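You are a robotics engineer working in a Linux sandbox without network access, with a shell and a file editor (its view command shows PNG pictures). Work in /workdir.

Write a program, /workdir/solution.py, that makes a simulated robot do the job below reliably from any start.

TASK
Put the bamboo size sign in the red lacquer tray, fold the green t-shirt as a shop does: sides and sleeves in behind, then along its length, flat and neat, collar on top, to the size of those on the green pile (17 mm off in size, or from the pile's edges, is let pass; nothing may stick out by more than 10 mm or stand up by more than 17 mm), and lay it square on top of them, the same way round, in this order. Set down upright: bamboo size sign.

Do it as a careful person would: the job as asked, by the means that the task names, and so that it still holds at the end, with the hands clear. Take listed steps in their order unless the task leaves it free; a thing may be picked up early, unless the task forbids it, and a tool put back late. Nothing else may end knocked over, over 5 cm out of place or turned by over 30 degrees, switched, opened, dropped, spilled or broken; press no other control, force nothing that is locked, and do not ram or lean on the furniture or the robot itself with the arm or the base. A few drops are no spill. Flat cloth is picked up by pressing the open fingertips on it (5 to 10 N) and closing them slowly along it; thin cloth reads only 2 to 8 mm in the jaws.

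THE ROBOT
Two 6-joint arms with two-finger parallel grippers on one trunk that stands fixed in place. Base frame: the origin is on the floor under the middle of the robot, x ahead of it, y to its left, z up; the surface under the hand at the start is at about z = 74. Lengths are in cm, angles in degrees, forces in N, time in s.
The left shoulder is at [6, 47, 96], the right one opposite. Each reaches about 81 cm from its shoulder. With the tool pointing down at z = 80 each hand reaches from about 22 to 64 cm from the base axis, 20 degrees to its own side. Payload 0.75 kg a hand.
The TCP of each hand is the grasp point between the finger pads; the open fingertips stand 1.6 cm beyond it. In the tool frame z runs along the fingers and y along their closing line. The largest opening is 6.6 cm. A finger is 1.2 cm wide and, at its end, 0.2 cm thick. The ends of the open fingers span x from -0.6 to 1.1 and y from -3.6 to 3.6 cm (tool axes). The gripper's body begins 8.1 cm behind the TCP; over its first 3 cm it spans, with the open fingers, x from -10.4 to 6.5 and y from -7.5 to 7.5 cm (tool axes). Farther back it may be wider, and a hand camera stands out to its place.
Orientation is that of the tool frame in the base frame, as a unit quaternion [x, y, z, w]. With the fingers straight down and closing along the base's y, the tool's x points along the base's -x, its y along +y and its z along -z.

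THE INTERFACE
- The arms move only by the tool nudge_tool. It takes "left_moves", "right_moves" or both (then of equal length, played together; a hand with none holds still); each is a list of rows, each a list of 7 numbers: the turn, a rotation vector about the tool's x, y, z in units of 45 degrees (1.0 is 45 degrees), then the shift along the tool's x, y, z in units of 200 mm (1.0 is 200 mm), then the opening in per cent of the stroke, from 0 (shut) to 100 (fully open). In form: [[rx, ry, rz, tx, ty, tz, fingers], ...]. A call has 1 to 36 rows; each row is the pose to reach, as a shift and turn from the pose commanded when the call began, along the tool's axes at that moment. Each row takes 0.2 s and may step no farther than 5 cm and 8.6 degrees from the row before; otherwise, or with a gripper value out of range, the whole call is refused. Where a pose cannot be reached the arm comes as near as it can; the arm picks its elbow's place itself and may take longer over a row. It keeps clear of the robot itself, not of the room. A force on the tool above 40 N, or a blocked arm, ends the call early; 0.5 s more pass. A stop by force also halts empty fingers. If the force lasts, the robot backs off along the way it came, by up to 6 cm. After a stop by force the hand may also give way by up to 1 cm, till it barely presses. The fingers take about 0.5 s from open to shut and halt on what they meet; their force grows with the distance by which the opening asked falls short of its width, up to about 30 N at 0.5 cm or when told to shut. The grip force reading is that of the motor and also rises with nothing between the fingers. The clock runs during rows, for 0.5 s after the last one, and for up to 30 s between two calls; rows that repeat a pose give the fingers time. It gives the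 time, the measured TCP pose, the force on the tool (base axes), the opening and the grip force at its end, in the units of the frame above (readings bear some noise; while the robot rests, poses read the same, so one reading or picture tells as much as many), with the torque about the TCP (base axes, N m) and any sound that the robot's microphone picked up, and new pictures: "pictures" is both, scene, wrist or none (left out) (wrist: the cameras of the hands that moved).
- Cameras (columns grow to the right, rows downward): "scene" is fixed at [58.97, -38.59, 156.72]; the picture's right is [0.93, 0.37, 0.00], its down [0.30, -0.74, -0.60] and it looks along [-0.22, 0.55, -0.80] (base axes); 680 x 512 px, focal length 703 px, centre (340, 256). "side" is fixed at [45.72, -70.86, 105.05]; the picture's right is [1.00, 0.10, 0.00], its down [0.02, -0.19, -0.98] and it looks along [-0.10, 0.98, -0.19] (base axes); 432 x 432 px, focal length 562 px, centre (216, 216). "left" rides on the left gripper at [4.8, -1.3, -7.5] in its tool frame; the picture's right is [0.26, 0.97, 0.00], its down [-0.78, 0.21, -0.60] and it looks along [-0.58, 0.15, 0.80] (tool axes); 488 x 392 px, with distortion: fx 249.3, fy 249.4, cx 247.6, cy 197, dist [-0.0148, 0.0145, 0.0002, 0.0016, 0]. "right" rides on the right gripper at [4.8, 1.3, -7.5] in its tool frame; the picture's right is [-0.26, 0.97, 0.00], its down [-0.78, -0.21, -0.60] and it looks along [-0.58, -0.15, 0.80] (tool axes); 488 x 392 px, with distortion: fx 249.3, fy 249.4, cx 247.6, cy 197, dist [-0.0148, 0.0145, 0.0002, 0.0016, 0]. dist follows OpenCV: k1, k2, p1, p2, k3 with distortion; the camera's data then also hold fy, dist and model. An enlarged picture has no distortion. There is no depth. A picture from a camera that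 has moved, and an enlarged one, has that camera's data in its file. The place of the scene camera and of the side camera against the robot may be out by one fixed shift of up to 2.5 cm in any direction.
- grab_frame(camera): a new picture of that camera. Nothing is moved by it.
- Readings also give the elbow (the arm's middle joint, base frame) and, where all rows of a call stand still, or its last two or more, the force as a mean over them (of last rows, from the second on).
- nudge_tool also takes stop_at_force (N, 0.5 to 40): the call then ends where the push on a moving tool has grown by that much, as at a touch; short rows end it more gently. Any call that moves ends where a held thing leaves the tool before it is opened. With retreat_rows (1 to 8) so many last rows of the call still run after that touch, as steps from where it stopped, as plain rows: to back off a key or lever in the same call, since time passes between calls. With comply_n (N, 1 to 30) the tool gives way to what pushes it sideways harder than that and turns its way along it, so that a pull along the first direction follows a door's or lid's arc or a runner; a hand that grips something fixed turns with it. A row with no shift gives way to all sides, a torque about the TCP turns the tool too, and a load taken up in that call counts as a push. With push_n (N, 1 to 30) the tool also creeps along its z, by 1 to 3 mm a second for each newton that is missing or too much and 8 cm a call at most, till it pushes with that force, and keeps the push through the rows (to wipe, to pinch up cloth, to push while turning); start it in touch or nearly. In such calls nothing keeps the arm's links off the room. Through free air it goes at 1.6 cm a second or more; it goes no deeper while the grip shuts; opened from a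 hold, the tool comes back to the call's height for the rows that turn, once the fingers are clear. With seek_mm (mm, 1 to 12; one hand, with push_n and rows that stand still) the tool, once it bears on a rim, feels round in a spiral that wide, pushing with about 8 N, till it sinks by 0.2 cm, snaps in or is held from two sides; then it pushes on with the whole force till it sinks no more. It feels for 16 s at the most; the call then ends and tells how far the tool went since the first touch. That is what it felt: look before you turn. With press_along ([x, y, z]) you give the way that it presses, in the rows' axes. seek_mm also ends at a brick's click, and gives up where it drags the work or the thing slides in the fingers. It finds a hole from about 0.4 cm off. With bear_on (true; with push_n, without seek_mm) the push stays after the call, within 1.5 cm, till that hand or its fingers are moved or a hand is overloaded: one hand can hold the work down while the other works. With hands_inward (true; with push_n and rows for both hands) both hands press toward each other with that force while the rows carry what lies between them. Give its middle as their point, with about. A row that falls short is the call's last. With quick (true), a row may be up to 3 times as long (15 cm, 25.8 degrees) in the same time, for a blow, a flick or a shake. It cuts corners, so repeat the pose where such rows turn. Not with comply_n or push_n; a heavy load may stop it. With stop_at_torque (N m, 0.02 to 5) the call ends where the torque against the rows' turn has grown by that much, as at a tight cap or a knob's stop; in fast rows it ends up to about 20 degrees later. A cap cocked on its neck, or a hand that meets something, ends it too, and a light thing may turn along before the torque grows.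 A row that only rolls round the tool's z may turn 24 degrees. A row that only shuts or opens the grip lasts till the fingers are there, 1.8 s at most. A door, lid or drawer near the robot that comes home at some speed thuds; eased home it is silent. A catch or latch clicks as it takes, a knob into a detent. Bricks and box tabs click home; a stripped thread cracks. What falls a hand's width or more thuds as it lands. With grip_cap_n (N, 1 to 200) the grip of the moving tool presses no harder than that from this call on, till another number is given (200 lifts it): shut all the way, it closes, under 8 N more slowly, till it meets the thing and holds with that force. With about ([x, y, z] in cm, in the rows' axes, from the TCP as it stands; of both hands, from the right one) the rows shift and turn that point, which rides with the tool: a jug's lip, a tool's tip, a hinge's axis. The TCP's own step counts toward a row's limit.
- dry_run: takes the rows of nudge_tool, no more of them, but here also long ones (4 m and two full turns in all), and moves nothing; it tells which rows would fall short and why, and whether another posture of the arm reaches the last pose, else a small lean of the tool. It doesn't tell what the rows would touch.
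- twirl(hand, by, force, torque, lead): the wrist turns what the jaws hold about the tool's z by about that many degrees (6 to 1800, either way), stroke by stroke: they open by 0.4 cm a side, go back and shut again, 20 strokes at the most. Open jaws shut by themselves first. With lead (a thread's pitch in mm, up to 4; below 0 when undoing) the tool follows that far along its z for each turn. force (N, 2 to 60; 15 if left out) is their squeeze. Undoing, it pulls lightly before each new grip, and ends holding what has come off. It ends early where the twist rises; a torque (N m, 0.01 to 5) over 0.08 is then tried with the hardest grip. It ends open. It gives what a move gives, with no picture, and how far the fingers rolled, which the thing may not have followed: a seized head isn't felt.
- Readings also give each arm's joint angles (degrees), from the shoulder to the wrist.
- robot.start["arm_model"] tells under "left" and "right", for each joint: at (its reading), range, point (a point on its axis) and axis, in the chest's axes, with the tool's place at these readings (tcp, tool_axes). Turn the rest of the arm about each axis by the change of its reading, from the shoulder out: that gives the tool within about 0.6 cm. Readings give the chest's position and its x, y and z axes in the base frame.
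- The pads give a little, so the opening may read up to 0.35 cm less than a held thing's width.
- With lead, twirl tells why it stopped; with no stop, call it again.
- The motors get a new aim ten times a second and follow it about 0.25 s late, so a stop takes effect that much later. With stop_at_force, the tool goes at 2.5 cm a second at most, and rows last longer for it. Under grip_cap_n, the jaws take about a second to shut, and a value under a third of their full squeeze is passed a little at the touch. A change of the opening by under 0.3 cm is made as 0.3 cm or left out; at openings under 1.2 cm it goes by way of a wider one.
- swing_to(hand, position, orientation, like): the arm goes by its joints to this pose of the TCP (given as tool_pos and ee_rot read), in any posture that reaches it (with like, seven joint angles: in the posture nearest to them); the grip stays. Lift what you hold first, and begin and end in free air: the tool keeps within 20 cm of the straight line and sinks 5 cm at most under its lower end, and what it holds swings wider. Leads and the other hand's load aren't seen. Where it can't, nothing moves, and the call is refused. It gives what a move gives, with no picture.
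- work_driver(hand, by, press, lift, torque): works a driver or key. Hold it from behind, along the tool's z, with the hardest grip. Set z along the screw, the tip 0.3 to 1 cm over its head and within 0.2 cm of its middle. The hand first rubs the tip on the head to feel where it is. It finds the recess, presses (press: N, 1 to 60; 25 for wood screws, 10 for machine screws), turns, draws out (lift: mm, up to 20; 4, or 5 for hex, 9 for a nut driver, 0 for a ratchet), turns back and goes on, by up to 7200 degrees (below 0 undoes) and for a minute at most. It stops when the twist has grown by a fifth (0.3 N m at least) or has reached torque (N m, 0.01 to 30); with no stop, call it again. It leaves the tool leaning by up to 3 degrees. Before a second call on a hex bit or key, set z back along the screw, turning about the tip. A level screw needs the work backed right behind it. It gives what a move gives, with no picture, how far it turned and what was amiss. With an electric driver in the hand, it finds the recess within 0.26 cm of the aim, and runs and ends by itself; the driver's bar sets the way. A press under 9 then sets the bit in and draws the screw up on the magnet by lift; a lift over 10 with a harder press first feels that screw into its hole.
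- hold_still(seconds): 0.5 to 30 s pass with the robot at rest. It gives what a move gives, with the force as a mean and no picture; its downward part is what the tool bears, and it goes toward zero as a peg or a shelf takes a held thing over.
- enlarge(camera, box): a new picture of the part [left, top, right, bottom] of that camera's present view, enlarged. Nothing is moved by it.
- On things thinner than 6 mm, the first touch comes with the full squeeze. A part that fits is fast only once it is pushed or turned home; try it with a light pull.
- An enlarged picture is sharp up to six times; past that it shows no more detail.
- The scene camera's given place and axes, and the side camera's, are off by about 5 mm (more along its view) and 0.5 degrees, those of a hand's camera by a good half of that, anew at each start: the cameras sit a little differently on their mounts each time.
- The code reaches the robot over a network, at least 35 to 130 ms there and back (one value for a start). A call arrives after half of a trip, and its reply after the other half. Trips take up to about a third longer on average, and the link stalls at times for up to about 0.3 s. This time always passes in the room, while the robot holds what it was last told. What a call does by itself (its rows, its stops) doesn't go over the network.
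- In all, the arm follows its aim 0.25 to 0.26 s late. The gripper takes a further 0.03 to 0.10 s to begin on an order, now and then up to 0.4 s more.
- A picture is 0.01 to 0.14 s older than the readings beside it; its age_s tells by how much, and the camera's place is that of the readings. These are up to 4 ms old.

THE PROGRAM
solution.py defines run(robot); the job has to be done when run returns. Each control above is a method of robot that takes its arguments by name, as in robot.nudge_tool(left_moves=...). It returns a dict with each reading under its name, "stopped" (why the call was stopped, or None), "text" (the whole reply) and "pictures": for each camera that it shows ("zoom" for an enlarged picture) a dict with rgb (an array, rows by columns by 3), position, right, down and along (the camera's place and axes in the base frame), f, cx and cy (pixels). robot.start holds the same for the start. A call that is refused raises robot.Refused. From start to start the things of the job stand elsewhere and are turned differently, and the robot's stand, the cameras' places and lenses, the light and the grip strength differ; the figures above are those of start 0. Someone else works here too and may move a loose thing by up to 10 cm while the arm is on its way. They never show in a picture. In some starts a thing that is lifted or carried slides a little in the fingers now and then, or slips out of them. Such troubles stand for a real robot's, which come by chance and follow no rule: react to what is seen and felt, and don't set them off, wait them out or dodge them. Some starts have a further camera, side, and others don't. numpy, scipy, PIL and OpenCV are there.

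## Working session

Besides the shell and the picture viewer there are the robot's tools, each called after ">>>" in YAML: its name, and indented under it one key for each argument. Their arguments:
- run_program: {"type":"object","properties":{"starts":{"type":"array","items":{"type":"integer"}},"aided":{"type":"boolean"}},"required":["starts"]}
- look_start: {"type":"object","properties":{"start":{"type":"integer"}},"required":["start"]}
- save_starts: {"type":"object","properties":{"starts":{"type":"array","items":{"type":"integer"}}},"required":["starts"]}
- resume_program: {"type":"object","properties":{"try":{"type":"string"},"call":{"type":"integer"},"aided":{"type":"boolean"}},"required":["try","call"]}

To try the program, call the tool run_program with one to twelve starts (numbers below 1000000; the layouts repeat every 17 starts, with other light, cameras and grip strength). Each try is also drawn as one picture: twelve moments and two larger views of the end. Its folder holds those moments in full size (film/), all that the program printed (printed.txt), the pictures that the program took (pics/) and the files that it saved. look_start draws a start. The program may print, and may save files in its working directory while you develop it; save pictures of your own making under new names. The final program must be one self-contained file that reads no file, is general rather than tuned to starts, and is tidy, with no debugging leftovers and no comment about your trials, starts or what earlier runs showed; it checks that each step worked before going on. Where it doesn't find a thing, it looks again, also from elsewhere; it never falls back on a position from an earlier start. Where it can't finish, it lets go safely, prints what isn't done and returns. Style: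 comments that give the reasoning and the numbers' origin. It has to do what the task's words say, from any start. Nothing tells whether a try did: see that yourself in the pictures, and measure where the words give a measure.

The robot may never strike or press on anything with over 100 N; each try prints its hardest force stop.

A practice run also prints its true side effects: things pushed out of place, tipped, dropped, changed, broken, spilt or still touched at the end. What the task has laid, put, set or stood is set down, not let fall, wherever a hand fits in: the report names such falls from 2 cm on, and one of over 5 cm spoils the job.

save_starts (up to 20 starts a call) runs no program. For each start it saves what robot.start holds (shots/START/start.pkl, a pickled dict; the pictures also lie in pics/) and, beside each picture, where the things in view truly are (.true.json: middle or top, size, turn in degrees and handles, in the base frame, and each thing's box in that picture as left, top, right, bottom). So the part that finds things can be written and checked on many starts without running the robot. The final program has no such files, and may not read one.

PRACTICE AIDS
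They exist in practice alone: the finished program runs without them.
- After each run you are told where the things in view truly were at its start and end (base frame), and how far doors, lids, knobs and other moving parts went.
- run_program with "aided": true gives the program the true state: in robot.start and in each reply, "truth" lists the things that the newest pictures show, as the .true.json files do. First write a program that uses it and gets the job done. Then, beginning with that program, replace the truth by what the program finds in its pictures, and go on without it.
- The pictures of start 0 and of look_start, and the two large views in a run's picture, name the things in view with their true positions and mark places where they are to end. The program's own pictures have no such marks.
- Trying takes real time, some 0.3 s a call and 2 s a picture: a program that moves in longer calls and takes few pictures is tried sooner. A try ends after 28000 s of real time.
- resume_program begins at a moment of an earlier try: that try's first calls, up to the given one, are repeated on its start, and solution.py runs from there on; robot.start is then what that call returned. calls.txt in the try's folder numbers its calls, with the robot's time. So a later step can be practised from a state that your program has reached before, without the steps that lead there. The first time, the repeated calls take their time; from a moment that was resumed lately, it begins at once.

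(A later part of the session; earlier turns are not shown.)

```bash
cd /workdir && sed -n 420,690p p3_job.py; cat dev.py var.py build.sh
```

```text
        # The folded edge comes to lie 1.25 and 0.6 cm inside the pinches: the bend takes this much.
        points = {"left": top.point(39, STRIP_WIDTH / 2 + 1.25), "right": hem.point(3.5, HEM_WIDTH / 2 + 0.6)}
        turns = {"left": down(top.yaw - 180), "right": down(hem.yaw)}
        self.pinch({hand: (points[hand] + LAYER * UP, turns[hand]) for hand in HANDS}, self.cloth(0.25, 0.25))
        # The hands aim 2.3 cm wider than they hold, which the soft arms turn into a light pull.
        ys = {"left": 11, "right": 11 - 2.3 - apart(arms.tip("left"), arms.tip("right"))}

        def pose(hand, x, height, angle=0):
            return vec(x, ys[hand], TABLE + height), lean(angle, 0) @ down(-90 * SIDES[hand])

        # The cloth hangs 36 cm. The way down keeps it taut, so that it is drawn flat as it lands.
        self.carry({hand: [(at(arms.aim[hand][0], TABLE + 4), down(-90 * SIDES[hand])), pose(hand, points[hand][0], 17),
                           pose(hand, 29, 32), pose(hand, 23.5, 39)] for hand in HANDS}, speed=18)
        path = ((25, 36), (31.5, 28.5), (39, 23.5), (47.5, 17, 2.5), (54.5, 9.5, 9.5), (58.5, 4, 13.5), (61, 1.5, 16))
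        self.carry({hand: [pose(hand, *place) for place in path] for hand in HANDS}, speed=14)
        self.trail = {}
        arms.move({hand: [(None, None, 2.4)] for hand in HANDS})
        snap('side')
        arms.reach({hand: [pose(hand, 63.5, 2.4, 32), pose(hand, 63, 9, 32)] for hand in HANDS}, speed=12)
        self.shirt.pose = vec(62 - STRIP_WIDTH / 2, ys["right"] - 3.2, 90)
        self.look()

    def fold_second_side(self):
        """Fold the near side over, by its cuff and its hem corner, to the pile's width."""
        sleeve = self.shirt_part(lambda along, across: across > 17)
        body = self.shirt_part(lambda along, across: (along < 23) & (across > 0))
        far = side_of(self.cloth(0.6, 1.1), body, -90, 1, 41)
        note('far', far)
        expect(all(abs(far - STRIP_WIDTH / 2) < 4.5), "the first side hasn't come to lie on its fold line")
        fold = [body.point(along, across) for along, across in zip((1, 41), vec(HEM_WIDTH, STRIP_WIDTH) - far)]
        axis = bearing(fold[1] - fold[0])
        over, depth = heading(axis - 90), 2.4
        # The cuff slants, so that hand is turned by 20 degrees; the fold mirrors this.
        edges = {"left": (sleeve.point(32.3, 25.15), sleeve.yaw + 110, down(sleeve.yaw - 160)),
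                 "right": (body.point(2.2, 16.55), body.yaw + 90, down(body.yaw))}
        offsets = self.clamp(edges, self.cloth(0.3, 0.4), depth, step=0.65, most=8)
        self.check_grip(HANDS, 0.1, 1.5)
        # How each hand ends: its lean, its height (the cuff lands on six layers, the hem on two),
        # and how far it goes beyond the grip's mirror image.
        endings = {"left": (35, 2.4, -0.7), "right": (45, 1.7, 1.2)}
        ways, wipes = {}, {}
        for hand, (point, out, turn) in edges.items():
            angle, height, more = endings[hand]
            start = point - depth * heading(out)
            radius = (fold[0] - start) @ over
            twist = -2 * wrap(out - axis - 90)
            # The arc is flattened to 0.6 of its radius, so that it doesn't lift the body.
            ways[hand] = [(start + offsets[hand] + over * (radius + more / 2) * (1 - np.cos(np.pi * s))
                           + UP * (0.6 * radius * np.sin(np.pi * s) + 0.8 + (height - 0.8) * s),
                           about(UP, twist * s) @ lean(8 - (8 + angle) * s, out + 180) @ turn) for s in np.arange(1, 9) / 8]
            wipes[hand] = 3.5 * heading(out + 180 + twist) + 0.3 * UP
        self.carry({hand: way[:6] for hand, way in ways.items()}, speed=14)
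        self.carry({hand: way[6:] for hand, way in ways.items()}, exact=True)
        note('ends', *(self.arms.tip(h) - ways[h][-1][0] for h in HANDS))
        self.let_go(wipes)
        self.look()
        snap('side')
        outline = self.find_strip()
        # The neck lies 1.1 cm nearer to the hem than on the flat shirt.
        self.collar = outline.fixed_to(at(self.shirt.point(NECK - 1.1), self.shirt.yaw)).part(
            lambda along, across: (abs(along + 1) < 7) & (abs(across) < 13))

    def find_strip(self):
        """Set the shirt's frame on the folded strip, and return its outline."""
        strip = Shape.polygon("green", [(a + NECK / 2, b) for a, b in rectangle(NECK, STRIP_WIDTH)], [TABLE + 0.6])
        self.find("t-shirt with its sides folded in", strip, range(70, 201, 5), HANDS, step=1)
        outline = self.cloth(0.4, 1.0)
        for _ in range(2):
            left, right = side_of(outline, strip, 90, 1, 41), side_of(outline, strip, -90, 1, 41)
            ends = [strip.point(along, across) for along, across in zip((1, 41), (left - right) / 2)]
            yaw = bearing(ends[1] - ends[0])
            hem = side_of(outline, strip, 180, -7, 7).mean()
            strip.pose = at(ends[0] - (1 + hem) * heading(yaw), strip.yaw + wrap(yaw - strip.yaw))
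        self.shirt.pose = strip.pose
        note('strip', strip.pose, left + right)
        expect(all(abs(left + right - (HEM_WIDTH, STRIP_WIDTH)) < 4), "the sides haven't folded to the pile's width")
        return outline

    def turn_strip(self):
        """Slide the strip round till it lies between the arms, its collar toward the robot and
        its hem, at x = 53.5, within reach of both."""
        self.find_strip()
        strip = self.shirt
        centre = strip.point(22.5)
        stages = [((180 - strip.yaw) * s, vec(np.interp(s, (0, 0.25, 0.5, 0.8, 1), np.minimum(centre[0], (99, 46.8, 44, 43, 31))),
                                              np.interp(s, (0, 0.4, 1), (centre[1], centre[1], -0.3)), TABLE))
                  for s in np.arange(1, 13) / 12]
        self.slide({"left": strip.point(27, 2), "right": strip.point(3, -3)}, {"left": 0, "right": 108}, centre, stages, 3 * LAYER)
        self.find_strip()
        expect(abs(strip.yaw - 180) < 10 and apart(strip.point(22.5), stages[-1][1]) < 5,
               "the t-shirt hasn't followed the hands", Missed)

    def fold_in_half(self):
        """Take the hem through both flaps, and turn the hem half over onto the sleeves."""
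        arms, strip, collar, half = self.arms, self.shirt, self.collar, 5.7
        offsets, misplaced = self.clamp_far_end(self.find_strip(), HEM_TURNS, half, depth=3, step=0.4, most=15, thickness=2 * LAYER)
        self.check_grip(HANDS, 0.15, 2)

        def along(*path):
            return abreast(HEM_TURNS, half + 0.3, offsets, collar.point(), wrap(collar.yaw - 180), path)

        # The collar hangs over the table's edge. Lifting the hem away from the robot draws the
        # neck to x = 27.5; 40 cm of cloth lie between it and the hands.
        slack = strip.point()[0] - 27.5
        collar.pose = at(strip.point(slack), strip.yaw)
        self.carry(along((slack - 1.5, 5, 2), (30, 12.5, 11)))
        self.carry(along((32.6, 16, 15)), exact=True)
        pulled_to = np.mean([arms.tip(hand) - offsets[hand] for hand in HANDS], 0)
        self.carry(along((26, 19, 12), (20.5, 20.3, 12), (15.5, 16.3, 6)), hold=2)
        # The strip may have swung on the way. Before the crease forms, see where the collar is.
        views = [self.view(camera) for camera in CAMERAS]
        seen = adjust(views, [collar], self.pile, (2, *CLOSE), drift=(1.5, 2, 2.5))[0]
        note('collar', seen, collar.pose, bearing(collar.point() - pulled_to) % 360, views[0].error, views[1].error, *offsets.values())
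        collar.pose[2] = bearing(collar.point() - pulled_to) % 360
        offsets = {hand: misplaced[hand] - at(views[0].error + views[1].error, 0) / 2 for hand in HANDS}
        self.carry(along((13.9, 16, 9), (8.3, 12, 8), (5.9, 6.5, 5)), exact=True)
        snap('left', 'right', 'scene')
        self.carry(along((4.7, 3.0, 3)), speed=6, exact=True)
        self.let_go(dict.fromkeys(HANDS, 2.8 * heading(collar.yaw) + 1.0 * UP))
        strip.pose = at(collar.point(-21.3), collar.yaw)
        self.look()
        snap('side')
        self.find_packet()

    def find_packet(self):
        """Set the shirt's frame on the middle of the crease, and return the packet's outline."""
        packet, outline = self.shirt, self.cloth(0.6, 2.0)
        for _ in range(2):
            left, right = side_of(outline, packet, 90, 2.5, 17.5), side_of(outline, packet, -90, 2.5, 17.5)
            crease = side_of(outline, packet, 180, -7, 7)
            slant = np.degrees((np.diff(left - right)[0] / 15 + np.diff(crease)[0] / 14) / 3)
            packet.pose = at(packet.point(-crease.mean(), (left - right)[0] / 2), packet.yaw + slant)
        note('packet', packet.pose, left, right, crease, packet.local(self.collar.pose))
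        expect(abs((left + right).mean() - FOLDED_WIDTH) < 3.5, "the hem half hasn't come to lie on the other")
        return outline

    # ------------------------------------------------------------ the pile

    def fit_pile(self, others=()):
        if self.tries:  # a push may have ended halfway
            top = self.pile[0].part()
            lay_along(top, cloth_outline(self.seen_by(CAMERAS), [], TABLE + 1, PILE_TOP - 0.6), reach=10, swing=12)
            for shirt in self.pile[::-1]:
                shirt.pose = shirt.pose + top.pose - self.pile[0].pose
        seen = adjust(self.seen_by(CAMERAS), self.pile, others, (1.5, 0.8, 0.4, 0.2), drift=(1.5, 1.5, 6))
        note('pile', seen, *(p.pose for p in self.pile))

    def push_pile(self, goal, bias, others=()):
        """Slide the whole pile sideways to the pose `goal`, with both open fingertips against its lowest
        shirt. Its side isn't straight, so the hand is turned by `bias` to keep it from turning."""
        arms, pile = self.arms, self.pile[0]
        if self.tries:
            self.fit_pile(others)
        step, across = at(goal - pile.pose, 0), pile.local(goal)[1]
        if abs(across) < 1.8:
            return
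        toward = pile.yaw + 90 * np.sign(across)
        # The push goes through the middle of the two shirts, and clear of the table.
        middle = (pile.point() + self.pile[1].point()) / 2
        slant = np.clip(pile.local(goal)[0] / abs(across), -0.4, 0.4)
        touch = at(middle - (heading(toward) + slant * heading(pile.yaw)) * FOLDED_WIDTH / 2, TABLE + 1.45)
        turn, back = lean(26, toward) @ down(toward), -2.5 * heading(toward)
        arms.travel({"left": [(touch + back + 12 * UP, turn, STROKE)]})
        arms.move({"left": [(touch + back + 2 * UP,)]})
        touch = touch + arms.lag("left")
        turn = about(UP, goal[2] - pile.yaw + bias - LASTING[5] * self.errors["left"][5]) @ turn
        arms.move({"left": [(touch + back,), (touch,), (touch + step, turn)]}, speed=5)
        arms.move({"left": [(touch + step + back,), (touch + step + back + 12 * UP,)]}, speed=20)
        for shirt in self.pile:
            shirt.pose = shirt.pose + step
        self.look()
        self.fit_pile(others)
        expect(abs(pile.local(goal)[1]) < 1.8, "the pile hasn't slid far enough", Missed)

    def fetch_pile(self):
        """Bring the pile to y = 22.5, where the right hand reaches it, and clear of the robot's body."""
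        if self.home is None:
            self.home = self.pile[0].pose.copy()
        packet = self.cloth(0.6, 2.0).part(lambda x, y: y < self.shirt.pose[1] + FOLDED_WIDTH / 2 + 2)
        self.push_pile(vec(max(self.home[0], 31.5), 22.5, self.home[2]), -2, [packet])

    def return_pile(self):
        if self.home is not None:
            self.push_pile(self.home, -4)
        snap('side')

    def lay_on_pile(self):
        """Lift the packet by both ends of its crease, and draw it onto the pile over the far edge."""
        arms, pile, packet, half, depth = self.arms, self.pile[0], self.shirt, 6.5, 4.2
        outline = self.find_packet()
        hang, at_pile = FOLDED_LENGTH - depth, dict.fromkeys(HANDS, 0)

        def over_pile(*path):  # counted from the pile's far edge
            return abreast(CREASE_TURNS, half + 0.2, at_pile, pile.point(FOLDED_LENGTH / 2, 0, PILE_TOP), pile.yaw, path)

        # The packet will hide the pile, so the empty hands first see how they stand to it.
        at_pile = self.hover({hand: way[0] for hand, way in over_pile((-hang, 2, 0)).items()}, STROKE, outline)
        at_packet, misplaced = self.clamp_far_end(outline, CREASE_TURNS, half, depth, step=1.3, most=28,
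                                                  thickness=12 * LAYER, force=5)
        # Both halves together read 0.7 to 1 cm; the upper one alone would let the packet fall open.
        self.check_grip(HANDS, 0.55 if self.tries < 2 else 0.15, 2.5)
        # The packet comes to lie 0.3 cm and 2 degrees to the left of how it is held.
        at_pile = {hand: at_pile[hand] + misplaced[hand] + vec(0.23 * side, -0.3, 0) for hand, side in SIDES.items()}
        lift = ((-0.5, 4, -20), (-2, 13, -5), (-2, 20, 0), (2, PILE_TOP - TABLE + hang + 4, 0))
        self.carry(abreast(CREASE_TURNS, half + 0.2, at_packet, packet.point(depth), wrap(packet.yaw - 180), lift), speed=10)
        # The packet dips behind the pile. The hands circle the pile's edge at 15 cm, so that it
        # combs the hem half flat under the rest, and then draw the last 4 cm over it.
        self.carry(over_pile((3.5, hang + 4, 0), (3, hang, 0)), speed=10)
        self.carry(over_pile((2.7, 15.1, 0)), speed=10, exact=True)
        snap('side', 'scene')
        ways = over_pile((-1, 15.3, 0), (-5.5, 14.4, 0), (-10.3, 11, 3), (-13.2, 7, 7))
        # While its upper arm has to rise, friction holds the right hand this much lower.
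        ways["right"] = [(tip + rise * UP, turn) for (tip, turn), rise in zip(ways["right"], (1.5, 1.7, 1, 0))]
        self.carry(ways, speed=8, exact=True)
        self.carry(over_pile((4.3 - hang, 3.8, 12)), speed=8, exact=True)
        snap('side', 'scene')
        self.carry(over_pile((3.3 - hang, 3.2, 6), (-hang, 2.2, -8)), speed=5, exact=True)
        snap('side', 'scene', 'left', 'right')
        self.let_go(dict.fromkeys(HANDS, -3.2 * heading(pile.yaw) + 0.6 * UP), opening=3)
        snap('side', 'scene')
        # A light pat flattens the two corners that were held.
        arms.reach(over_pile((3.4 - FOLDED_LENGTH, 6, -5)))
        arms.shift(dict.fromkeys(HANDS, -3 * UP), 2, rows=3, hold=5, push_n=4)
        arms.shift(dict.fromkeys(HANDS, vec(0.7, 0, 7)), speed=8)
        snap('left', 'right')
        self.look()
        snap('side')

    def check_pile(self):
        """The shirt has to show the outline of a folded one, square on the pile."""
        pile, laid = self.pile[0], folded_shirt(PILE_TOP + 2.6)
        laid.pose = pile.pose.copy()
        seen = adjust(self.seen_by(CAMERAS), [laid], self.pile, (1.5, 0.8, 0.4, 0.3), drift=(2, 2, 6))[0]
        note('laid', seen, pile.local(laid.pose), laid.yaw - pile.yaw)
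        self.pile.append(laid)
        expect(seen > 0.3 and apart(laid.pose, pile.pose) < 3, "the t-shirt doesn't lie square on the pile")


def run(robot):
    job = Job(robot)
    parts = {"put the sign in the tray": (job.survey, job.move_sign),
             "fold the t-shirt": (job.turn_shirt, job.fold_first_side, job.fold_second_side, job.turn_strip, job.fold_in_half),
             "lay the t-shirt square on the pile": (job.fetch_pile, job.lay_on_pile, job.check_pile)}
    undone = list(parts)
    try:
        for part, steps in parts.items():
            for step in steps:
                stage(job, step.__name__)
                job.attempt(step)
            undone.remove(part)
    except (Failed, robot.Refused) as reason:
        print(f"Not done: {', '.join(undone)}; {reason}.")
        note('FAILED', str(reason))
        with contextlib.suppress(Failed, robot.Refused):
            job.put_back()
            job.look()
    try:
        stage(job, "return_pile")
        job.attempt(job.return_pile)
    except (Failed, robot.Refused) as reason:
        print(f"Not done: slide the pile back to its place; {reason}.")
        note('FAILED', str(reason))


# ================= development wrapper (not part of the final program)
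import os, pickle, time, traceback
_f = open('log.txt', 'w') if 'runs' in os.getcwd() else None
def _log(*a): print(*a, file=_f, flush=True)
def note(*a): _log('  #', *[np.round(np.array(x, float), 2).tolist() if not isinstance(x, str) else x for x in a])
def startno(): return int(os.getcwd().split('start')[-1].split('_')[0])
class _Proxy:
    def __init__(s, r): s.r = r; s.start = r.start; s.Refused = r.Refused; s.L = [('start', {}, r.start)]; s.job = None
    def __getattr__(s, name):
        def call(**kw):
            rep = getattr(s.r, name)(**kw)
            who = [f.name for f in traceback.extract_stack()[:-1] if f.name not in ('send', '<genexpr>', 'move', '<dictcomp>', '<listcomp>', 'run', '<module>', '_run_code', '_run_module_as_main')][-3:]
            s.L.append(('.'.join(who), kw, rep))
            if name != 'grab_frame':
                o = f"[{len(s.L)-1}] {'.'.join(who)} t={rep.get('time')}" + (f" STOP={rep['stopped']}" if rep.get('stopped') else '')
                for h in HANDS:
                    if h + '_moves' in kw or kw.get('hand') == h:
                        R = Rotation.from_quat(rep[h + '_ee_rot']).as_matrix()
                        o += f" | {h[0]} {(rep[h+'_tool_pos']+1.6*R[:,2]).round(1).tolist()} F={np.round(rep[h+'_force']).astype(int).tolist()} w={rep[h+'_width']} g={rep[h+'_gripper_force']:.0f}"
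                x = [l for l in rep['text'].split('\n') if l and not l.startswith(('stops so far', 'left_', 'right_', 'chest', 'time', 'left joints', 'right joints', 'picture'))]
                _log(o + (f'\n   TEXT {x}' if x else ''))
            return rep
        return call
_px = None
def snap(*cams):
    for c in cams:
        if c in _px.start['pictures']: _px.grab_frame(camera=c)
def stage(job, name):
    _px.job = job
    _log(f'== {name} (after call {len(_px.L)-1}) cpu={time.process_time():.1f}')
    _px.S.append((name, len(_px.L) - 1, dict(grey=dict(job.grey), errors=dict(job.errors), middle=job.middle, poses=[s.pose.copy() for s in (job.shirt, job.tray, job.sign, *job.pile)])))
    if name == STOP_AT: raise Failed('stop here')
_run = run
def run(robot):
    global _px
    _px = _Proxy(robot); _px.S = []
    P.update(VARIANTS.get(startno(), {})); _log(P)
    try: _run(_px)
    except Exception: _log(traceback.format_exc())
    finally:
        if _f: pickle.dump((_px.L, _px.S), open('log.pkl', 'wb'))
STOP_AT = None
VARIANTS = {}
cat p0_head.py p1_vis.py p2_arm.py p3_job.py dev.py var.py > solution.py
```

```bash
cd /workdir && cat p1_vis.py
```

```text
# ---------------------------------------------------------------- seeing

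def mirrored(half):
    """A closed anticlockwise outline from its left half, listed from the hem to the neck."""
    return [(a, -b) for a, b in half] + half[-2::-1]


def rectangle(length, width):
    return mirrored([(-length / 2, 0), (-length / 2, width / 2), (length / 2, width / 2), (length / 2, 0)])


# Measured outlines. The shirt's is (along, across) from the middle of its hem: hem
# corner, armpit, both ends of the cuff, shoulder seam, collar.
SHIRT = mirrored([(0, 0), (0, 16.55), (26.4, 16.55), (24.8, 20.7), (33.7, 26.0), (34.85, 25.1),
                  (40.4, 15.6), (44.25, 6.5), (45.3, 5.35), (44.35, 3.2), (43.8, 0)])
# A shirt of the pile, from its middle, with its collar ahead; it is 22.9 x 18.9 x 2.1 overall.
FOLDED = [(-11.05, 0), (-10.6, -8.2), (-7.7, -9.0), (-1.4, -9.2), (8.6, -8.9), (9.6, -5.7), (10.8, -5.0),
          (9.7, -2.7), (9.3, 0), (9.7, 2.7), (10.9, 5.1), (9.9, 5.9), (8.6, 8.8), (5.5, 9.3), (-1.4, 9.25),
          (-5.9, 8.7), (-8.9, 8.55), (-10.5, 7.7), (-11.05, 0)]
FOLDED_LENGTH, FOLDED_WIDTH = 22.9, 18.9
PILE_TOP = TABLE + 4.2
SIGN_LENGTH, SIGN_THICKNESS, SIGN_HEIGHT = 9.0, 3.0, 5.5
TRAY_LENGTH, TRAY_WIDTH, TRAY_RIM, TRAY_FLOOR = 15.6, 10.0, 1.3, 0.5


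class Shape:
    """An upright prism of one colour: outline points with outward normals, heights, a pose."""

    def __init__(self, colour, points, normals, levels, pose=(0, 0, 0)):
        self.colour, self.points, self.normals, self.levels = colour, points, normals, levels
        self.pose = vec(*pose)
        self.tree = cKDTree(points)

    @classmethod
    def polygon(cls, colour, corners, levels):
        points, normals = [], []
        for p, q in zip(np.array(corners), np.array(corners[1:])):
            length = np.linalg.norm(q - p)
            steps = int(length / 0.15) + 1
            points += [p + (q - p) * (k + 0.5) / steps for k in range(steps)]
            normals += [vec(q[1] - p[1], p[0] - q[0]) / length] * steps
        return cls(colour, np.array(points), np.array(normals), levels)

    def part(self, wanted=lambda along, across: along < np.inf):
        """A copy, with only the stretch of the outline that is wanted."""
        keep = wanted(*self.points.T)
        return Shape(self.colour, self.points[keep], self.normals[keep], self.levels, self.pose)

    def fixed_to(self, pose):
        """A copy of an outline given in the base frame, which moves with the pose from now on."""
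        frame = Shape(self.colour, self.points, self.normals, self.levels, pose)
        return Shape(self.colour, frame.local(self.points), self.normals @ frame.axes(), self.levels, pose)

    @property
    def yaw(self):
        return self.pose[2]

    def point(self, along=0.0, across=0.0, z=TABLE):
        return at(self.pose, z) + along * heading(self.yaw) + across * heading(self.yaw + 90)

    def local(self, points):
        return (points[..., :2] - self.pose[:2]) @ self.axes()

    def axes(self):
        c, s, _ = heading(self.yaw)
        return np.array([[c, -s], [s, c]])

    def graze(self, origin, rays):
        """How far each ray passes outside the prism (0 on its silhouette), where, the normal
        there, and how far that place lies beside the nearest stretch of the outline."""
        reach = (np.array(self.levels)[:, None] - origin[2]) / rays[:, 2]
        hits = origin + reach[..., None] * rays
        local = self.local(hits)
        distance, nearest = self.tree.query(local)
        normals = self.normals[nearest]
        outward = ((local - self.points[nearest]) * normals).sum(-1)
        best = np.argmin(np.copysign(distance, outward), 0), np.arange(len(rays))
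        beside = np.sqrt(np.maximum(distance[best] ** 2 - outward[best] ** 2, 0))
        return outward[best], hits[best], normals[best] @ self.axes().T, beside


def table_colour(picture):
    """The grey of the table and wall in this camera, which gives its colour cast and brightness."""
    rgb = picture["rgb"][::4, ::4].reshape(-1, 3).astype(np.float32)
    grey = rgb[np.ptp(rgb, axis=1) < 0.18 * rgb.max(1)]
    return np.median(grey[grey[:, 1] > 0.65 * np.percentile(grey[:, 1], 90)], 0)


def lens_of(picture):
    return np.array([[picture["f"], 0, picture["cx"] - 0.5],
                     [0, picture.get("fy", picture["f"]), picture["cy"] - 0.5], [0, 0, 1]])


def axes_of(picture):
    return np.column_stack([picture[axis] for axis in ("right", "down", "along")])


def unproject(picture, pixels):
    """Rays through pixels, in the camera's axes."""
    if not len(pixels):
        return np.zeros((0, 3))
    distortion = vec(*picture.get("dist", np.zeros(5)))
    flat = cv2.undistortPoints(np.array(pixels, float)[:, None], lens_of(picture), distortion)[:, 0]
    return np.column_stack([flat, np.ones(len(flat))])


def mount_error(picture, side, tip, turn):
    """How far a hand camera sits off its given place, in the tool's axes, from the shut fingers.

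    They show as a dark wedge with sides sloping by 0.36 and 0.65, within 30 pixels of (248, 143).
    Its apex is the fingertips' front edge, 0.85 cm along the tool's x."""
    rows, columns = np.mgrid[-12:21, -30:31]
    wedge = np.clip(np.maximum(-0.36 * side * columns, 0.65 * side * columns) - rows, -1, 1)
    left, top = 218 + 3 * side, 118
    window = picture["rgb"][top - 12:top + 71, left - 30:left + 91, 1].astype(np.float32)
    window = np.minimum(window, np.median(window[:25]))  # bright patches behind it don't count
    _, match, _, (u, v) = cv2.minMaxLoc(cv2.matchTemplate(window, wedge.astype(np.float32), cv2.TM_CCOEFF_NORMED))
    if match < 0.9:
        return np.zeros(3)
    ray = turn.T @ axes_of(picture) @ unproject(picture, [(left + u, top + v)])[0]
    origin = turn.T @ (picture["position"] - tip)
    return vec(0.85, 0, 0) - (origin - ray * origin[2] / ray[2])


class View:
    """A picture sorted into colours, with its camera.

    `error` is how far the camera truly lies from where it is read: a shift, and a turn about
    `pivot`. It is expected within `spread` (cm, degrees) of the value first given.
    """

    def __init__(self, picture, grey, pivot, spread, error=None):
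        self.picture, self.pivot = picture, pivot
        self.spread = np.repeat(spread, 3)
        self.expected = np.zeros(6) if error is None else error
        self.error = self.expected.copy()
        r, g, b = cv2.split(cv2.GaussianBlur(picture["rgb"].astype(np.float32), (0, 0), 0.9) / grey)
        # Each threshold lies about halfway between the thing and the table. Of the warm
        # colours, the lacquer has a hue of 0.06, the tea towel 0.14 and the bamboo 0.6.
        warm = (r - b) / (r + 0.06) - 0.27
        hue = (g - b) / np.maximum(r - b, 0.02)
        self.strength = {"green": (g - np.maximum(r, (r + b) / 2)) / (g + 0.06) - 0.11,
                         "red": warm, "wood": warm}
        self.masks = {"green": self.cleaned(self.strength["green"] > 0),
                      "red": self.cleaned((warm > 0) & (cv2.medianBlur(hue, 5) < 0.11)),
                      "wood": self.cleaned((warm > 0) & (hue > 0.42), convex=True)}
        # The robot is black, and hides what is behind it. Dark bands under 1 cm wide are shadows.
        dark = (np.maximum(r, g) < 0.48) & ~self.masks["green"] & ~self.masks["red"] & ~self.masks["wood"]
        band = max(5, int(picture["f"] / (picture["position"][2] - TABLE)) | 1)
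        solid = cv2.erode(dark.astype(np.uint8), np.ones((band, band)), borderValue=0)
        self.hidden = cv2.dilate(dark * cv2.dilate(solid, np.ones((band, band)), iterations=3), np.ones((9, 9))) > 0
        self.hidden[:3] = self.hidden[-3:] = self.hidden[:, :3] = self.hidden[:, -3:] = True
        self.traced = {}

    @staticmethod
    def cleaned(mask, convex=False):
        """The mask without specks and holes (the print), and if convex without notches (the label)."""
        mask = cv2.morphologyEx(mask.astype(np.uint8), cv2.MORPH_OPEN, np.ones((3, 3)))
        contours = cv2.findContours(mask, cv2.RETR_EXTERNAL, cv2.CHAIN_APPROX_NONE)[0]
        large = [cv2.convexHull(c) if convex else c for c in contours if cv2.contourArea(c) > 120]
        return cv2.drawContours(np.zeros_like(mask), large, -1, 1, -1) > 0

    def camera(self):
        """The camera's corrected place, and its axes as columns."""
        turn = cv2.Rodrigues(np.radians(self.error[3:]))[0]
        return self.pivot + self.error[:3] + turn @ (self.picture["position"] - self.pivot), turn @ axes_of(self.picture)

    def trace(self, colour):
        """Rays through the unhidden edge of a colour, and through the pixels just outside it."""
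        if colour not in self.traced:
            mask = self.masks[colour].astype(np.uint8)
            edge, outside = [np.zeros((0, 2))], [np.zeros((0, 2))]
            for contour in cv2.findContours(mask, cv2.RETR_EXTERNAL, cv2.CHAIN_APPROX_NONE)[0]:
                p = contour[:, 0]
                out = (np.roll(p, -4, 0) - np.roll(p, 4, 0))[:, ::-1] * vec(-1, 1)
                out /= np.maximum(np.linalg.norm(out, axis=1, keepdims=True), 1e-6)
                keep = ~self.hidden[p[:, 1], p[:, 0]] & (np.arange(len(p)) % 2 == 0)
                p, out = p[keep], out[keep]
                q = np.rint(p + out).astype(int)
                here, there = (self.strength[colour][s[:, 1], s[:, 0]] for s in (p, q))
                p = p + (q - p) * np.clip(here / np.maximum(here - there, 1e-3), 0, 1)[:, None]
                edge.append(p)
                outside.append(p + out)
            edge, outside = unproject(self.picture, np.vstack(edge)), unproject(self.picture, np.vstack(outside))
            falling = edge @ self.camera()[1][2] < -0.3 * np.linalg.norm(edge, axis=1)
            self.traced[colour] = edge[falling], outside[falling]
        return self.traced[colour]

    def on_plane(self, rays, z):
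        origin, axes = self.camera()
        rays = rays @ axes.T
        return origin[:2] + rays[:, :2] * ((z - origin[2]) / rays[:, 2])[:, None]

    def strays(self, shapes):
        """The share of the edges in the shapes' colour that lie over 1 cm from all their silhouettes."""
        origin, axes = self.camera()
        rays = self.trace(shapes[0].colour)[0] @ axes.T
        if not len(rays):
            return 1.0
        grazes = [shape.graze(origin, rays) for shape in shapes]
        return np.mean(np.min([np.hypot(g[0], g[3]) for g in grazes], 0) > 1)

    def evidence(self, colour, points):
        """For each point: 1 if it shows the colour, -1 if another, 0 if it isn't seen."""
        origin, axes = self.camera()
        seen = (points - origin) @ axes @ lens_of(self.picture).T
        depth = np.maximum(seen[..., 2], 1e-3)
        rows, columns = self.hidden.shape
        u = np.clip(np.rint(seen[..., 0] / depth), 0, columns - 1).astype(int)
        v = np.clip(np.rint(seen[..., 1] / depth), 0, rows - 1).astype(int)
        return np.where(self.hidden[v, u], 0, np.where(self.masks[colour][v, u], 1, -1))


def search(views, shape, yaws, step=0.5):
    """Set the shape to the place on the table that matches it best; return the match (1 at most)."""
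    x, y = np.meshgrid(np.arange(-15, 110, step), np.arange(-75, 95, step), indexing="ij")
    grid = np.stack([x, y, np.full_like(x, np.mean(shape.levels))], -1)
    votes = np.array([v.evidence(shape.colour, grid) for v in views])
    seen = (votes.sum(0) / np.maximum(np.abs(votes).sum(0), 1)).astype(np.float32)
    middle = (shape.points.min(0) + shape.points.max(0)) / 2
    border = round(2.5 / step)
    half = int(np.linalg.norm(shape.points - middle, axis=1).max() / step) + border
    best = -np.inf, None
    for yaw in yaws:
        shape.pose = vec(0, 0, yaw)
        outline = np.rint((shape.points - middle) @ shape.axes().T / step + half).astype(np.int32)
        inside = cv2.fillPoly(np.zeros((2 * half + 1,) * 2, np.float32), [outline[:, ::-1].copy()], 1)
        around = cv2.dilate(inside, np.ones((2 * border + 1,) * 2)) - inside
        match = cv2.matchTemplate(seen, (inside / inside.sum() - around / around.sum()) / 2, cv2.TM_CCORR)
        i, j = np.unravel_index(match.argmax(), match.shape)
        if match[i, j] > best[0]:
            best = match[i, j], vec(*(grid[i + half, j + half, :2] - shape.axes() @ middle), yaw)
    shape.pose = best[1]
    return best[0]


def adjust(views, free, fixed=(), scales=(3, 1.5, 0.8, 0.4, 0.2, 0.15), drift=(10, 10, 30)):
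    """Move the free shapes and the cameras till the silhouettes meet the edges in the pictures.

    Gauss-Newton steps with Cauchy weights of a shrinking scale (cm); `drift` is how far the
    shapes are expected to move. Returns the share of each shape's outline that edges confirm.
    """
    shapes = [*free, *fixed]
    first = [s.pose.copy() for s in free]
    spread = np.concatenate([v.spread for v in views] + [drift] * len(free))
    confirmed = {}
    for scale in np.repeat(scales, 3):
        offset = np.concatenate([v.error - v.expected for v in views] + [s.pose - p for s, p in zip(free, first)])
        matrix, slope = np.diag(spread ** -2.0), offset / spread ** 2
        confirmed = {s: [np.full((1, 2), 1e3)] for s in shapes}
        for i, view in enumerate(views):
            origin, axes = view.camera()
            for colour in {s.colour for s in shapes}:
                rays = view.trace(colour)[0] @ axes.T
                if not len(rays):
                    continue
                alike = [s for s in shapes if s.colour == colour]
                grazes = [s.graze(origin, rays) for s in alike]
                owner = np.argmin([np.copysign(np.hypot(g[0], g[3]), g[0]) for g in grazes], 0)
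                for k, (shape, (miss, hit, normal, beside)) in enumerate(zip(alike, grazes)):
                    use = (owner == k) & (beside < 0.4) & (np.abs(miss) < 3 * scale)
                    miss, hit, normal, ray = miss[use], hit[use], normal[use], rays[use]
                    push = np.column_stack([normal, -(normal * ray[:, :2]).sum(1) / ray[:, 2]])
                    jacobian = np.zeros((len(miss), len(spread)))
                    jacobian[:, 6 * i:6 * i + 3] = push
                    jacobian[:, 6 * i + 3:6 * i + 6] = np.radians(np.cross(hit - view.pivot, push))
                    if shape in free:
                        j = 6 * len(views) + 3 * free.index(shape)
                        arm = hit[:, :2] - shape.pose[:2]
                        jacobian[:, j:j + 2] = -normal
                        jacobian[:, j + 2] = np.radians(arm[:, 1] * normal[:, 0] - arm[:, 0] * normal[:, 1])
                    # Neighbouring edge points err together, so each counts as if 0.4 cm uncertain.
                    weight = 1 / (1 + (miss / scale) ** 2) / (0.4 ** 2 + (3 * scale) ** 2) / (push ** 2).sum(1)
                    matrix += jacobian.T @ (jacobian * weight[:, None])
                    slope += jacobian.T @ (weight * miss)
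                    confirmed[shape].append(shape.local(hit))
        step = -np.linalg.solve(matrix, slope)
        for i, view in enumerate(views):
            view.error += step[6 * i:6 * i + 6]
        for shape, change in zip(free, step[6 * len(views):].reshape(-1, 3)):
            shape.pose += change
    return [np.mean(cKDTree(np.vstack(confirmed[s])).query(s.points)[0] < 0.7) for s in shapes]


def flat_shirt():
    return Shape.polygon("green", SHIRT, [TABLE + 0.25])


def folded_shirt(top):
    return Shape.polygon("green", FOLDED, [top - 1.6, top - 0.6])


def tray_shape():
    return Shape.polygon("red", rectangle(TRAY_LENGTH, TRAY_WIDTH), [TABLE, TABLE + TRAY_RIM])


def sign_shape(foot, thickness=SIGN_THICKNESS, height=SIGN_HEIGHT):
    return Shape.polygon("wood", rectangle(SIGN_LENGTH, thickness), foot + np.linspace(0, height, 12))


def cloth_outline(views, pile, low, high):
    """The edge of the cloth as it lies, without the pile. A camera sees an edge that faces it
    at the height `low`, and one that faces away at `high`."""
    points, normals = [], []
    for view in views:
        edge, outside = view.trace("green")
        origin, axes = view.camera()
        clear = np.ones(len(edge), bool)
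        for shirt in pile:
            miss, _, _, beside = shirt.graze(origin, edge @ axes.T)
            clear &= (miss > 0) & (np.hypot(miss, beside) > 1.5)
        edge, outside = edge[clear], outside[clear]
        foot = view.on_plane(edge, low)
        normal = view.on_plane(outside, low) - foot
        # Perspective keeps tangents, not normals, so the normal is found from the tangent.
        along = edge + np.cross(UP, outside - edge)
        tangent = view.on_plane(along, low) - foot
        normal -= tangent * ((normal * tangent).sum(1) / (tangent ** 2).sum(1).clip(1e-12))[:, None]
        normal /= np.linalg.norm(normal, axis=1, keepdims=True).clip(1e-9)
        facing = ((origin[:2] - foot) * normal).sum(1) > 0
        points.append(np.where(facing[:, None], foot, view.on_plane(edge, high)))
        normals.append(normal)
    expect(sum(map(len, points)) >= 50, "the t-shirt is not in sight", Missed)
    return Shape("green", np.vstack(points), np.vstack(normals), [low, high])


def lay_along(shape, outline, reach=8, swing=28):
    """Move the shape, by up to `reach` cm and `swing` degrees, to where it best follows the outline."""
    tree = cKDTree(np.hstack([outline.points, 2 * outline.normals]))
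    shifts = np.mgrid[-reach:reach + 1, -reach:reach + 1].reshape(2, -1).T
    middle = shape.points.mean(0)
    places, first = shape.point(*middle)[:2] + shifts, shape.yaw
    best = np.inf, None
    for twist in range(-swing, swing + 1, 4):
        shape.pose[2] = first + twist
        points = places[:, None] + (shape.points[::7] - middle) @ shape.axes().T
        normals = np.broadcast_to(2 * shape.normals[::7] @ shape.axes().T, points.shape)
        misses = tree.query(np.concatenate([points, normals], -1), distance_upper_bound=1.5)[0].clip(0, 1.5)
        # Of equal fits, the nearest is taken.
        costs = misses.mean(1) + 0.005 * np.hypot(*shifts.T) + 0.001 * abs(twist)
        if costs.min() < best[0]:
            best = costs.min(), vec(*(places[costs.argmin()] - shape.axes() @ middle), shape.yaw)
    shape.pose = best[1]


def side_of(outline, frame, facing, start, end):
    """The straight side of an outline whose normal is `facing` degrees from the frame's axis, as
    its distance from the frame's origin at both ends of the stretch from `start` to `end`.

    The stretch is counted along the frame's axis for a long side, and across it for an end."""
    out = heading(frame.yaw + facing)[:2]
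    position = frame.local(outline.points)[:, 0 if facing % 180 else 1]
    use = (outline.normals @ out > 0.75) & (position > start) & (position < end)
    expect(use.sum() >= 5, "an edge of the t-shirt is not where it should be")
    share = (position[use] - start) / (end - start) - 0.5
    distance = (outline.points[use] - frame.pose[:2]) @ out
    level, rise = np.median(distance), 0.0
    for scale in (1.5, 1, 0.6, 0.4, 0.4):
        weight = 1 / (1 + ((distance - level - rise * share) / scale) ** 2)
        basis = np.column_stack([np.ones_like(share), share])
        level, rise = np.linalg.solve(basis.T @ (basis * weight[:, None]) + np.diag([0, 0.05]),
                                      basis.T @ (weight * distance))
    return vec(level - rise / 2, level + rise / 2)
```

```bash
cd /workdir && cat mock.py fin.py rl.py; cat t41.py t42.py; ls runs | tail -15
```

```text
"""stand-in with drawn pictures: catches exceptions, refused rows, joint limits and near collisions before a slow real run"""
import os,sys,numpy as np,cv2,kin,itertools
from c2 import *
def box(x,y,z,n=(3,3,2)): return np.array(list(itertools.product(*[np.linspace(*r,k) for r,k in zip((x,y,z),n)])))
BODY=np.vstack([box((-2.5,2.5),(-7.5,7.5),(-11.1,-8.1),(3,7,2)),box((3.5,6.5),(-2.3,2.3),(-9.5,-7)),box((-10.4,-3),(-2.5,2.5),(-14,-8.1),(4,3,3)),box((-3.5,3.5),(-3,3),(-21,-11),(3,3,4))])
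class Mock:
    class Refused(Exception): pass
    def __init__(s,i):
        s.start=start(i); s.t=0; s.o={h:100 for h in HANDS}; s.T=true_shapes(truth(i)); s.stage=''; s.worst={}
        s.P={h:(np.array(s.start[h+'_tool_pos'],float),Rotation.from_quat(s.start[h+'_ee_rot']).as_matrix()) for h in HANDS}; s.P0=dict(s.P)
        s.J={h:kin.joints(h,*s.P[h]) for h in HANDS}; s.wall=round((s.T[1].pose[0]-33.3)/5)*5+72.5
        s.fing={h:cv2.morphologyEx((s.start['pictures'][h]['rgb'].max(2)<70).astype(np.uint8),cv2.MORPH_OPEN,np.ones((7,7)))>0 for h in HANDS}
        for h in HANDS: s.fing[h][:100]=0
    def rep(s):
        r=dict(s.start); r.update(time=round(s.t,1),stopped=None,text='',pictures={})
        for h,(p,R) in s.P.items():
            p=p.copy(); p[2]+=max(0,74.1-(p+1.6*R[:,2])[2]); r[h+'_gripper_force']=25.
            r[h+'_tool_pos']=list(p); r[h+'_ee_rot']=list(Rotation.from_matrix(R).as_quat()); r[h+'_width']=max(2.9 if 'sign' in s.stage else 1.0 if 'pile' in s.stage else .4,s.o[h]*.066)
        return r
    def low(s,k,v):
        k=(s.stage,k); s.worst[k]=min(s.worst.get(k,1e9),v)
        if os.environ.get('K')==' '.join(k) and v<2.5: print(k[1],round(v,1),*[((p+1.6*R[:,2]).round(1).tolist(),R[:,2].round(2).tolist()) for p,R in s.P.values()])
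    def check(s,hands):
        B={h:s.P[h][0]+BODY@s.P[h][1].T+UP*max(0,74-(s.P[h][0]+1.6*s.P[h][1][:,2])[2]) for h in HANDS}
        s.low('hands',cKDTree(B['left']).query(B['right'])[0].min()-1)
        for h in hands:
            p,R=s.P[h]; j=kin.joints(h,p,R); alt=j+[0,0,0,180,-2*j[4],180]
            C=[s.J[h]+wrap(x-s.J[h]) for x in (j,alt)]; j=min(C,key=lambda x:abs(x-s.J[h]).sum())
            os.environ.get('J')==s.stage+h[0] and print(j.round(),(p+1.6*R[:,2]).round(1),R[:,2].round(2)); s.low(h[0]+' jump',(45-abs(j-s.J[h]).max())/5); s.J[h]=j
            s.low(h[0]+' j4',(175-abs(j[3]))/4); s.low(h[0]+' j6',(175-abs(j[5]))/4); s.low(h[0]+' j5',min(126-j[4],j[4]+105)/2); s.low(h[0]+' sing',abs(j[4])/5)
            s.low(h[0]+' reach',G['spare_reach'](h,p+1.6*R[:,2],R)+1.2)
            b=B[h]; s.low(h[0]+' table',b[:,2].min()-74); s.low(h[0]+' wall',s.wall-b[:,0].max()); s.low(h[0]+' platform',np.maximum(b[:,0]-17.5,b[:,2]-83.3).min())
            for n,t,d,z in (('pile',s.T[1],(12,10.5),78.2),('sign',s.T[4],(4.5,1.5),s.T[4].levels[-1])):
                s.low(h[0]+' '+n,np.maximum((abs(t.local(b))-d).max(1),b[:,2]-z).min())
    def nudge_tool(s,left_moves=None,right_moves=None,quick=False,**kw):
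        k=3 if quick else 1; M={h:m for h,m in (('left',left_moves),('right',right_moves)) if m is not None}; P0=dict(s.P)
        n,=set(map(len,M.values())); assert 1<=n<=36
        for i in range(n):
            for h in M:
                m=np.array(M[h][i]); p0,R0=P0[h]; p=p0+R0@m[3:6]*20; R=R0@Rotation.from_rotvec(m[:3]*np.pi/4).as_matrix()
                assert np.linalg.norm(p-s.P[h][0])<=5*k and np.degrees(Rotation.from_matrix(R.T@s.P[h][1]).magnitude())<=8.6*k,'row too long'
                s.P[h]=(p,R); s.o[h]=m[6]
            s.check(M)
        if 'push_n' in kw and 'sign' not in s.stage:
            for h in M:
                p,R=s.P[h]; s.P[h]=(p+R[:,2]*((81 if s.stage in('lay_on_pile','check_pile') and p[1]>12 else 74.1)-.11*kw['push_n']-(p+1.6*R[:,2])[2])/R[2,2],R)
        s.t+=.2*n+.6; return s.rep()
    def grab_frame(s,camera):
        pic=dict(s.start['pictures'][camera])
        if camera in HANDS:
            M=s.P[camera][1]@s.P0[camera][1].T; pic['position']=s.P[camera][0]+M@(pic['position']-s.P0[camera][0])
            for k in('right','down','along'): pic[k]=M@pic[k]
        im=np.full_like(pic['rgb'],160); A=np.column_stack([pic[k] for k in('right','down','along')])
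        for t in (s.T[3],s.T[2],s.T[1],s.T[0],s.T[4]):
            for z in np.linspace(t.levels[0],t.levels[-1],12):
                d=(np.column_stack([t.points@t.axes().T+t.pose[:2],np.full(len(t.points),z)])-pic['position'])@A; d=d[d[:,2]>1]
                if len(d)>2: cv2.fillPoly(im,[np.int32((d[:,:2]/d[:,2:]*pic['f']+[pic['cx']-.5,pic['cy']-.5])*8)],{'green':(75,130,90),'red':(130,50,45),'wood':(190,150,90)}[t.colour],shift=3)
        if camera in HANDS: im[s.fing[camera]]=35
        pic['rgb']=im; r=s.rep(); r['pictures']={camera:pic}; return r
    def hold_still(s,seconds): s.t+=seconds; return s.rep()
    def swing_to(s,hand,position,orientation,like=None): s.P[hand]=(np.array(position),Rotation.from_quat(orientation).as_matrix()); s.t+=1; return s.rep()
    def advance(s,job):
        T=s.T; pile=T[1]
        def cut(lo,hi,pose): T[0]=Shape.polygon('green',[p for k,p in enumerate([(a,np.clip(b,lo,hi)) for a,b in flat_shirt().points[::3]]) ] and dedupe([(a,np.clip(b,lo,hi)) for a,b in flat_shirt().points[::3]]),[74.4]); T[0].pose=vec(*pose)
        if s.moved<3: return
        if s.stage=='move_sign': T[4]=sign_shape(74.5); T[4].pose=T[3].pose
        if s.stage=='turn_shirt': T[0].pose=vec(job.middle,-30.5,88)
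        if s.stage=='fold_first_side': cut(-9.4,30,(55.8,-29,93))
        if s.stage=='fold_second_side': cut(-9.4,9.4,(55.8,-29,93))
        if s.stage=='turn_strip': cut(-9.4,9.4,(54.4,-0.5,179))
        if s.stage=='fold_in_half': T[0]=folded_shirt(76.6); T[0].pose=at(job.shirt.point(11),job.shirt.yaw)+[.5,.5,2]
        if s.stage in('fetch_pile','return_pile'): T[1].pose[:]=job.pile[0].pose; T[2].pose[:]=job.pile[1].pose
        if s.stage=='lay_on_pile': T[0]=folded_shirt(80.8); T[0].pose=pile.pose
def dedupe(P): return [p for p,q in zip(P,[(1e9,1e9)]+P) if np.hypot(p[0]-q[0],p[1]-q[1])>.01]
if __name__=='__main__':
  for i in map(int,sys.argv[2:]):
    G={}; exec(compile(open('solution.py').read(),'solution.py','exec'),G); G['startno']=lambda:i; G['STOP_AT']=None; m=Mock(i%17); m.moved=0
    if sys.argv[1]=='q': G['_log']=lambda *a: sys.exit(a[0][-700:]) if 'Traceback' in str(a[0]) else None
    st,lk,nt=G['stage'],G['Job'].look,m.nudge_tool
    def stage(job,name): m.stage=name; m.moved=0; st(job,name)
    def look(job,*a,**k): m.advance(job); return lk(job,*a,**k)
    def nudge(**k): m.moved+=1; return nt(**k)
    G['stage']=stage; G['Job'].look=look; m.nudge_tool=nudge
    G['run'](m); print(i,'sim time',round(m.t),{' '.join(k):round(float(v),1) for k,v in m.worst.items() if v<1.8})
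"""python3 fin.py RUN : final shirt against the pile's frame (truth)"""
from rl import *
import re
run=int(sys.argv[1])
for i in starts(run):
    L,S,P=load(run,i)
    def last(n,top=None,k=1e9):
        Q=[t for p in P if p['k']<=k for t in p['truth'] or [] if t['name']==n and (top is None or t['centre'][2]>76)]; return Q[-1]
    K={s[0]:s[1] for s in S}
    if 'check_pile' not in K: continue
    k=K['check_pile'] if len(sys.argv)>2 else 1e9
    t=last('green t-shirt',None,k); p=last('folded green t-shirt',1,k)
    y=p['yaw']+90; A=np.array([heading(y)[:2],heading(y+90)[:2]]).T; f=lambda q:(np.array(q)[...,:2]-p['centre'][:2])@A
    c=f(t['corners']); c=c[np.argsort(np.arctan2(*(c-c.mean(0)).T[::-1])%(2*np.pi))]  # far-left, near-left, near-right, far-right
    ax=(c[0]+c[3]-c[1]-c[2])/2
    txt=open(f'runs/{run:03}_start{i}/log.txt').read()
    w=re.findall(r'lay_on_pile.check_grip.*?w=([\d.]+).*?w=([\d.]+)',txt); w2=re.findall(r'fold_in_half.carry.*?w=([\d.]+).*?w=([\d.]+)',txt)[:1]
    print(f"{i} FL{c[0].round(1)} FR{c[3].round(1)} NL{c[1].round(1)} NR{c[2].round(1)} neck{f(t['neck']).round(1)} ctr{f(t['centre']).round(1)} yaw {bearing(ax):.0f} top {t['top_z']-78.2:.1f} grip {' '.join(map('/'.join,w))} hem {' '.join(map('/'.join,w2))}")
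"""read a run's log"""
import pickle,glob,sys,os
from c2 import *
from vis import top,project
def load(run,i):
    d=sorted(glob.glob(f'runs/{int(run):03}_start{i}'))[0]
    L,S=pickle.load(open(d+'/log.pkl','rb')); out=[]; last={}
    for k,(who,kw,rep) in enumerate(L):
        last={**last,**rep}
        for c,cam in (rep.get('pictures') or {}).items(): out.append(dict(k=k,c=c,cam=cam,truth=rep.get('truth'),r=last,who=who))
    return L,S,out
def starts(run): return sorted(int(d.split('start')[-1]) for d in glob.glob(f'runs/{int(run):03}_start*'))
def grid(ims,cols,name='v/a.jpg',w=None):
    if w: ims=[cv2.resize(i,(w,int(w*i.shape[0]/i.shape[1])),interpolation=cv2.INTER_AREA) for i in ims]
    H=max(i.shape[0] for i in ims); W=max(i.shape[1] for i in ims)
    ims=[np.pad(i,((0,H-i.shape[0]),(0,W-i.shape[1]),(0,0))) for i in ims]
    ims+=[np.zeros_like(ims[0])]*(-len(ims)%cols)
    Image.fromarray(np.vstack([np.hstack(ims[k:k+cols]) for k in range(0,len(ims),cols)])).save(name,quality=88)
def label(im,t):
    im=np.ascontiguousarray(im); cv2.putText(im,str(t),(4,im.shape[0]-6),0,.55,(255,255,255),3); cv2.putText(im,str(t),(4,im.shape[0]-6),0,.55,(200,0,0),1); return im
def mkview(p,st=None,fitted=False):
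    c=p['c']; g=st['grey'][c] if st and c in st['grey'] else table_colour(p['cam'])
    piv=tip(p['r'],c) if c in HANDS else np.array(p['cam']['position'],float)
    if fitted: return View(p['cam'],g,piv,(.03,.05),st['errors'][c])
    return View(p['cam'],g,piv,(.6,2.5) if c in HANDS else (1.3,.5))

def tp(v,**k):
    o,ax=v.camera(); cam={**v.picture,'position':o,'right':ax[:,0],'down':ax[:,1],'along':ax[:,2]}; return top(cam,**k)
from rl import *
import re
run=int(sys.argv[1]); R=[]
for i in starts(run):
    L,S,P=load(run,i); K={s[0]:s for s in S}
    if 'check_pile' not in K: continue
    k=K['lay_on_pile'][1]; pl=Shape('green',np.zeros((1,2)),0,[0],K['lay_on_pile'][2]['poses'][3]); row=[]
    for l in L[k:K['check_pile'][1]]:
        if 'left_moves' in l[1] and 'look' not in l[0]:
            r=l[2]; Z=Rotation.from_quat(r['right_ee_rot']).as_matrix()
            row.append([*pl.local(tip(r,'left')),tip(r,'left')[2]-78.2,*pl.local(tip(r,'right')),tip(r,'right')[2]-78.2,np.degrees(np.arctan2(Z[1,2],-Z[2,2])),np.degrees(np.arcsin(Z[0,2])),wrap(bearing(Z[:,1]),180),np.degrees(np.arcsin(Z[2,1]))])
    R.append(row[-14:]); print(i,np.round([r[5] for r in row[-7:]],1),np.round([r[2] for r in row[-7:]],1))
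np.set_printoptions(suppress=True,linewidth=200); print(np.hstack([np.mean(R,0),np.std(R,0)]).round(1))
from rl import *
run=int(sys.argv[1])
for i in starts(run):
    L,S,P=load(run,i); K={s[0]:s for s in S}
    if 'check_pile' not in K: continue
    def T(k,n='green t-shirt'): return [t for p in P if p['k']<=k for t in p['truth'] or [] if t['name']==n and (n[0]=='g' or t['centre'][2]>76)][-1]
    p=T(K['lay_on_pile'][1],'folded green t-shirt'); y=p['yaw']+90; A=about(UP,y); f=lambda q:(np.array(q)-at(p['centre'],78.2))@A
    o=f"{i}"; g=lambda v:' '.join('%4.1f'%x for x in v)
    Q=[q for q in P if q['who'].endswith(('lay_on_pile.snap','lay_on_pile.look.view')) and q['c']=='scene']
    for q in Q[0],Q[-1]:
        t=T(q['k']); o+=f" | n {g(f(t['neck']))} hem {g(f(t['own_corners'][0]))} / {g(f(t['own_corners'][1]))}"
    print(o,'hands z',g([tip(Q[0]['r'],h)[2]-78.2 for h in HANDS]))
print(t)
018_start318
018_start319
018_start322
019_start408
019_start409
019_start410
019_start411
019_start412
019_start413
019_start416
019_start418
019_start420
019_start422
019_start423
019_start424
```

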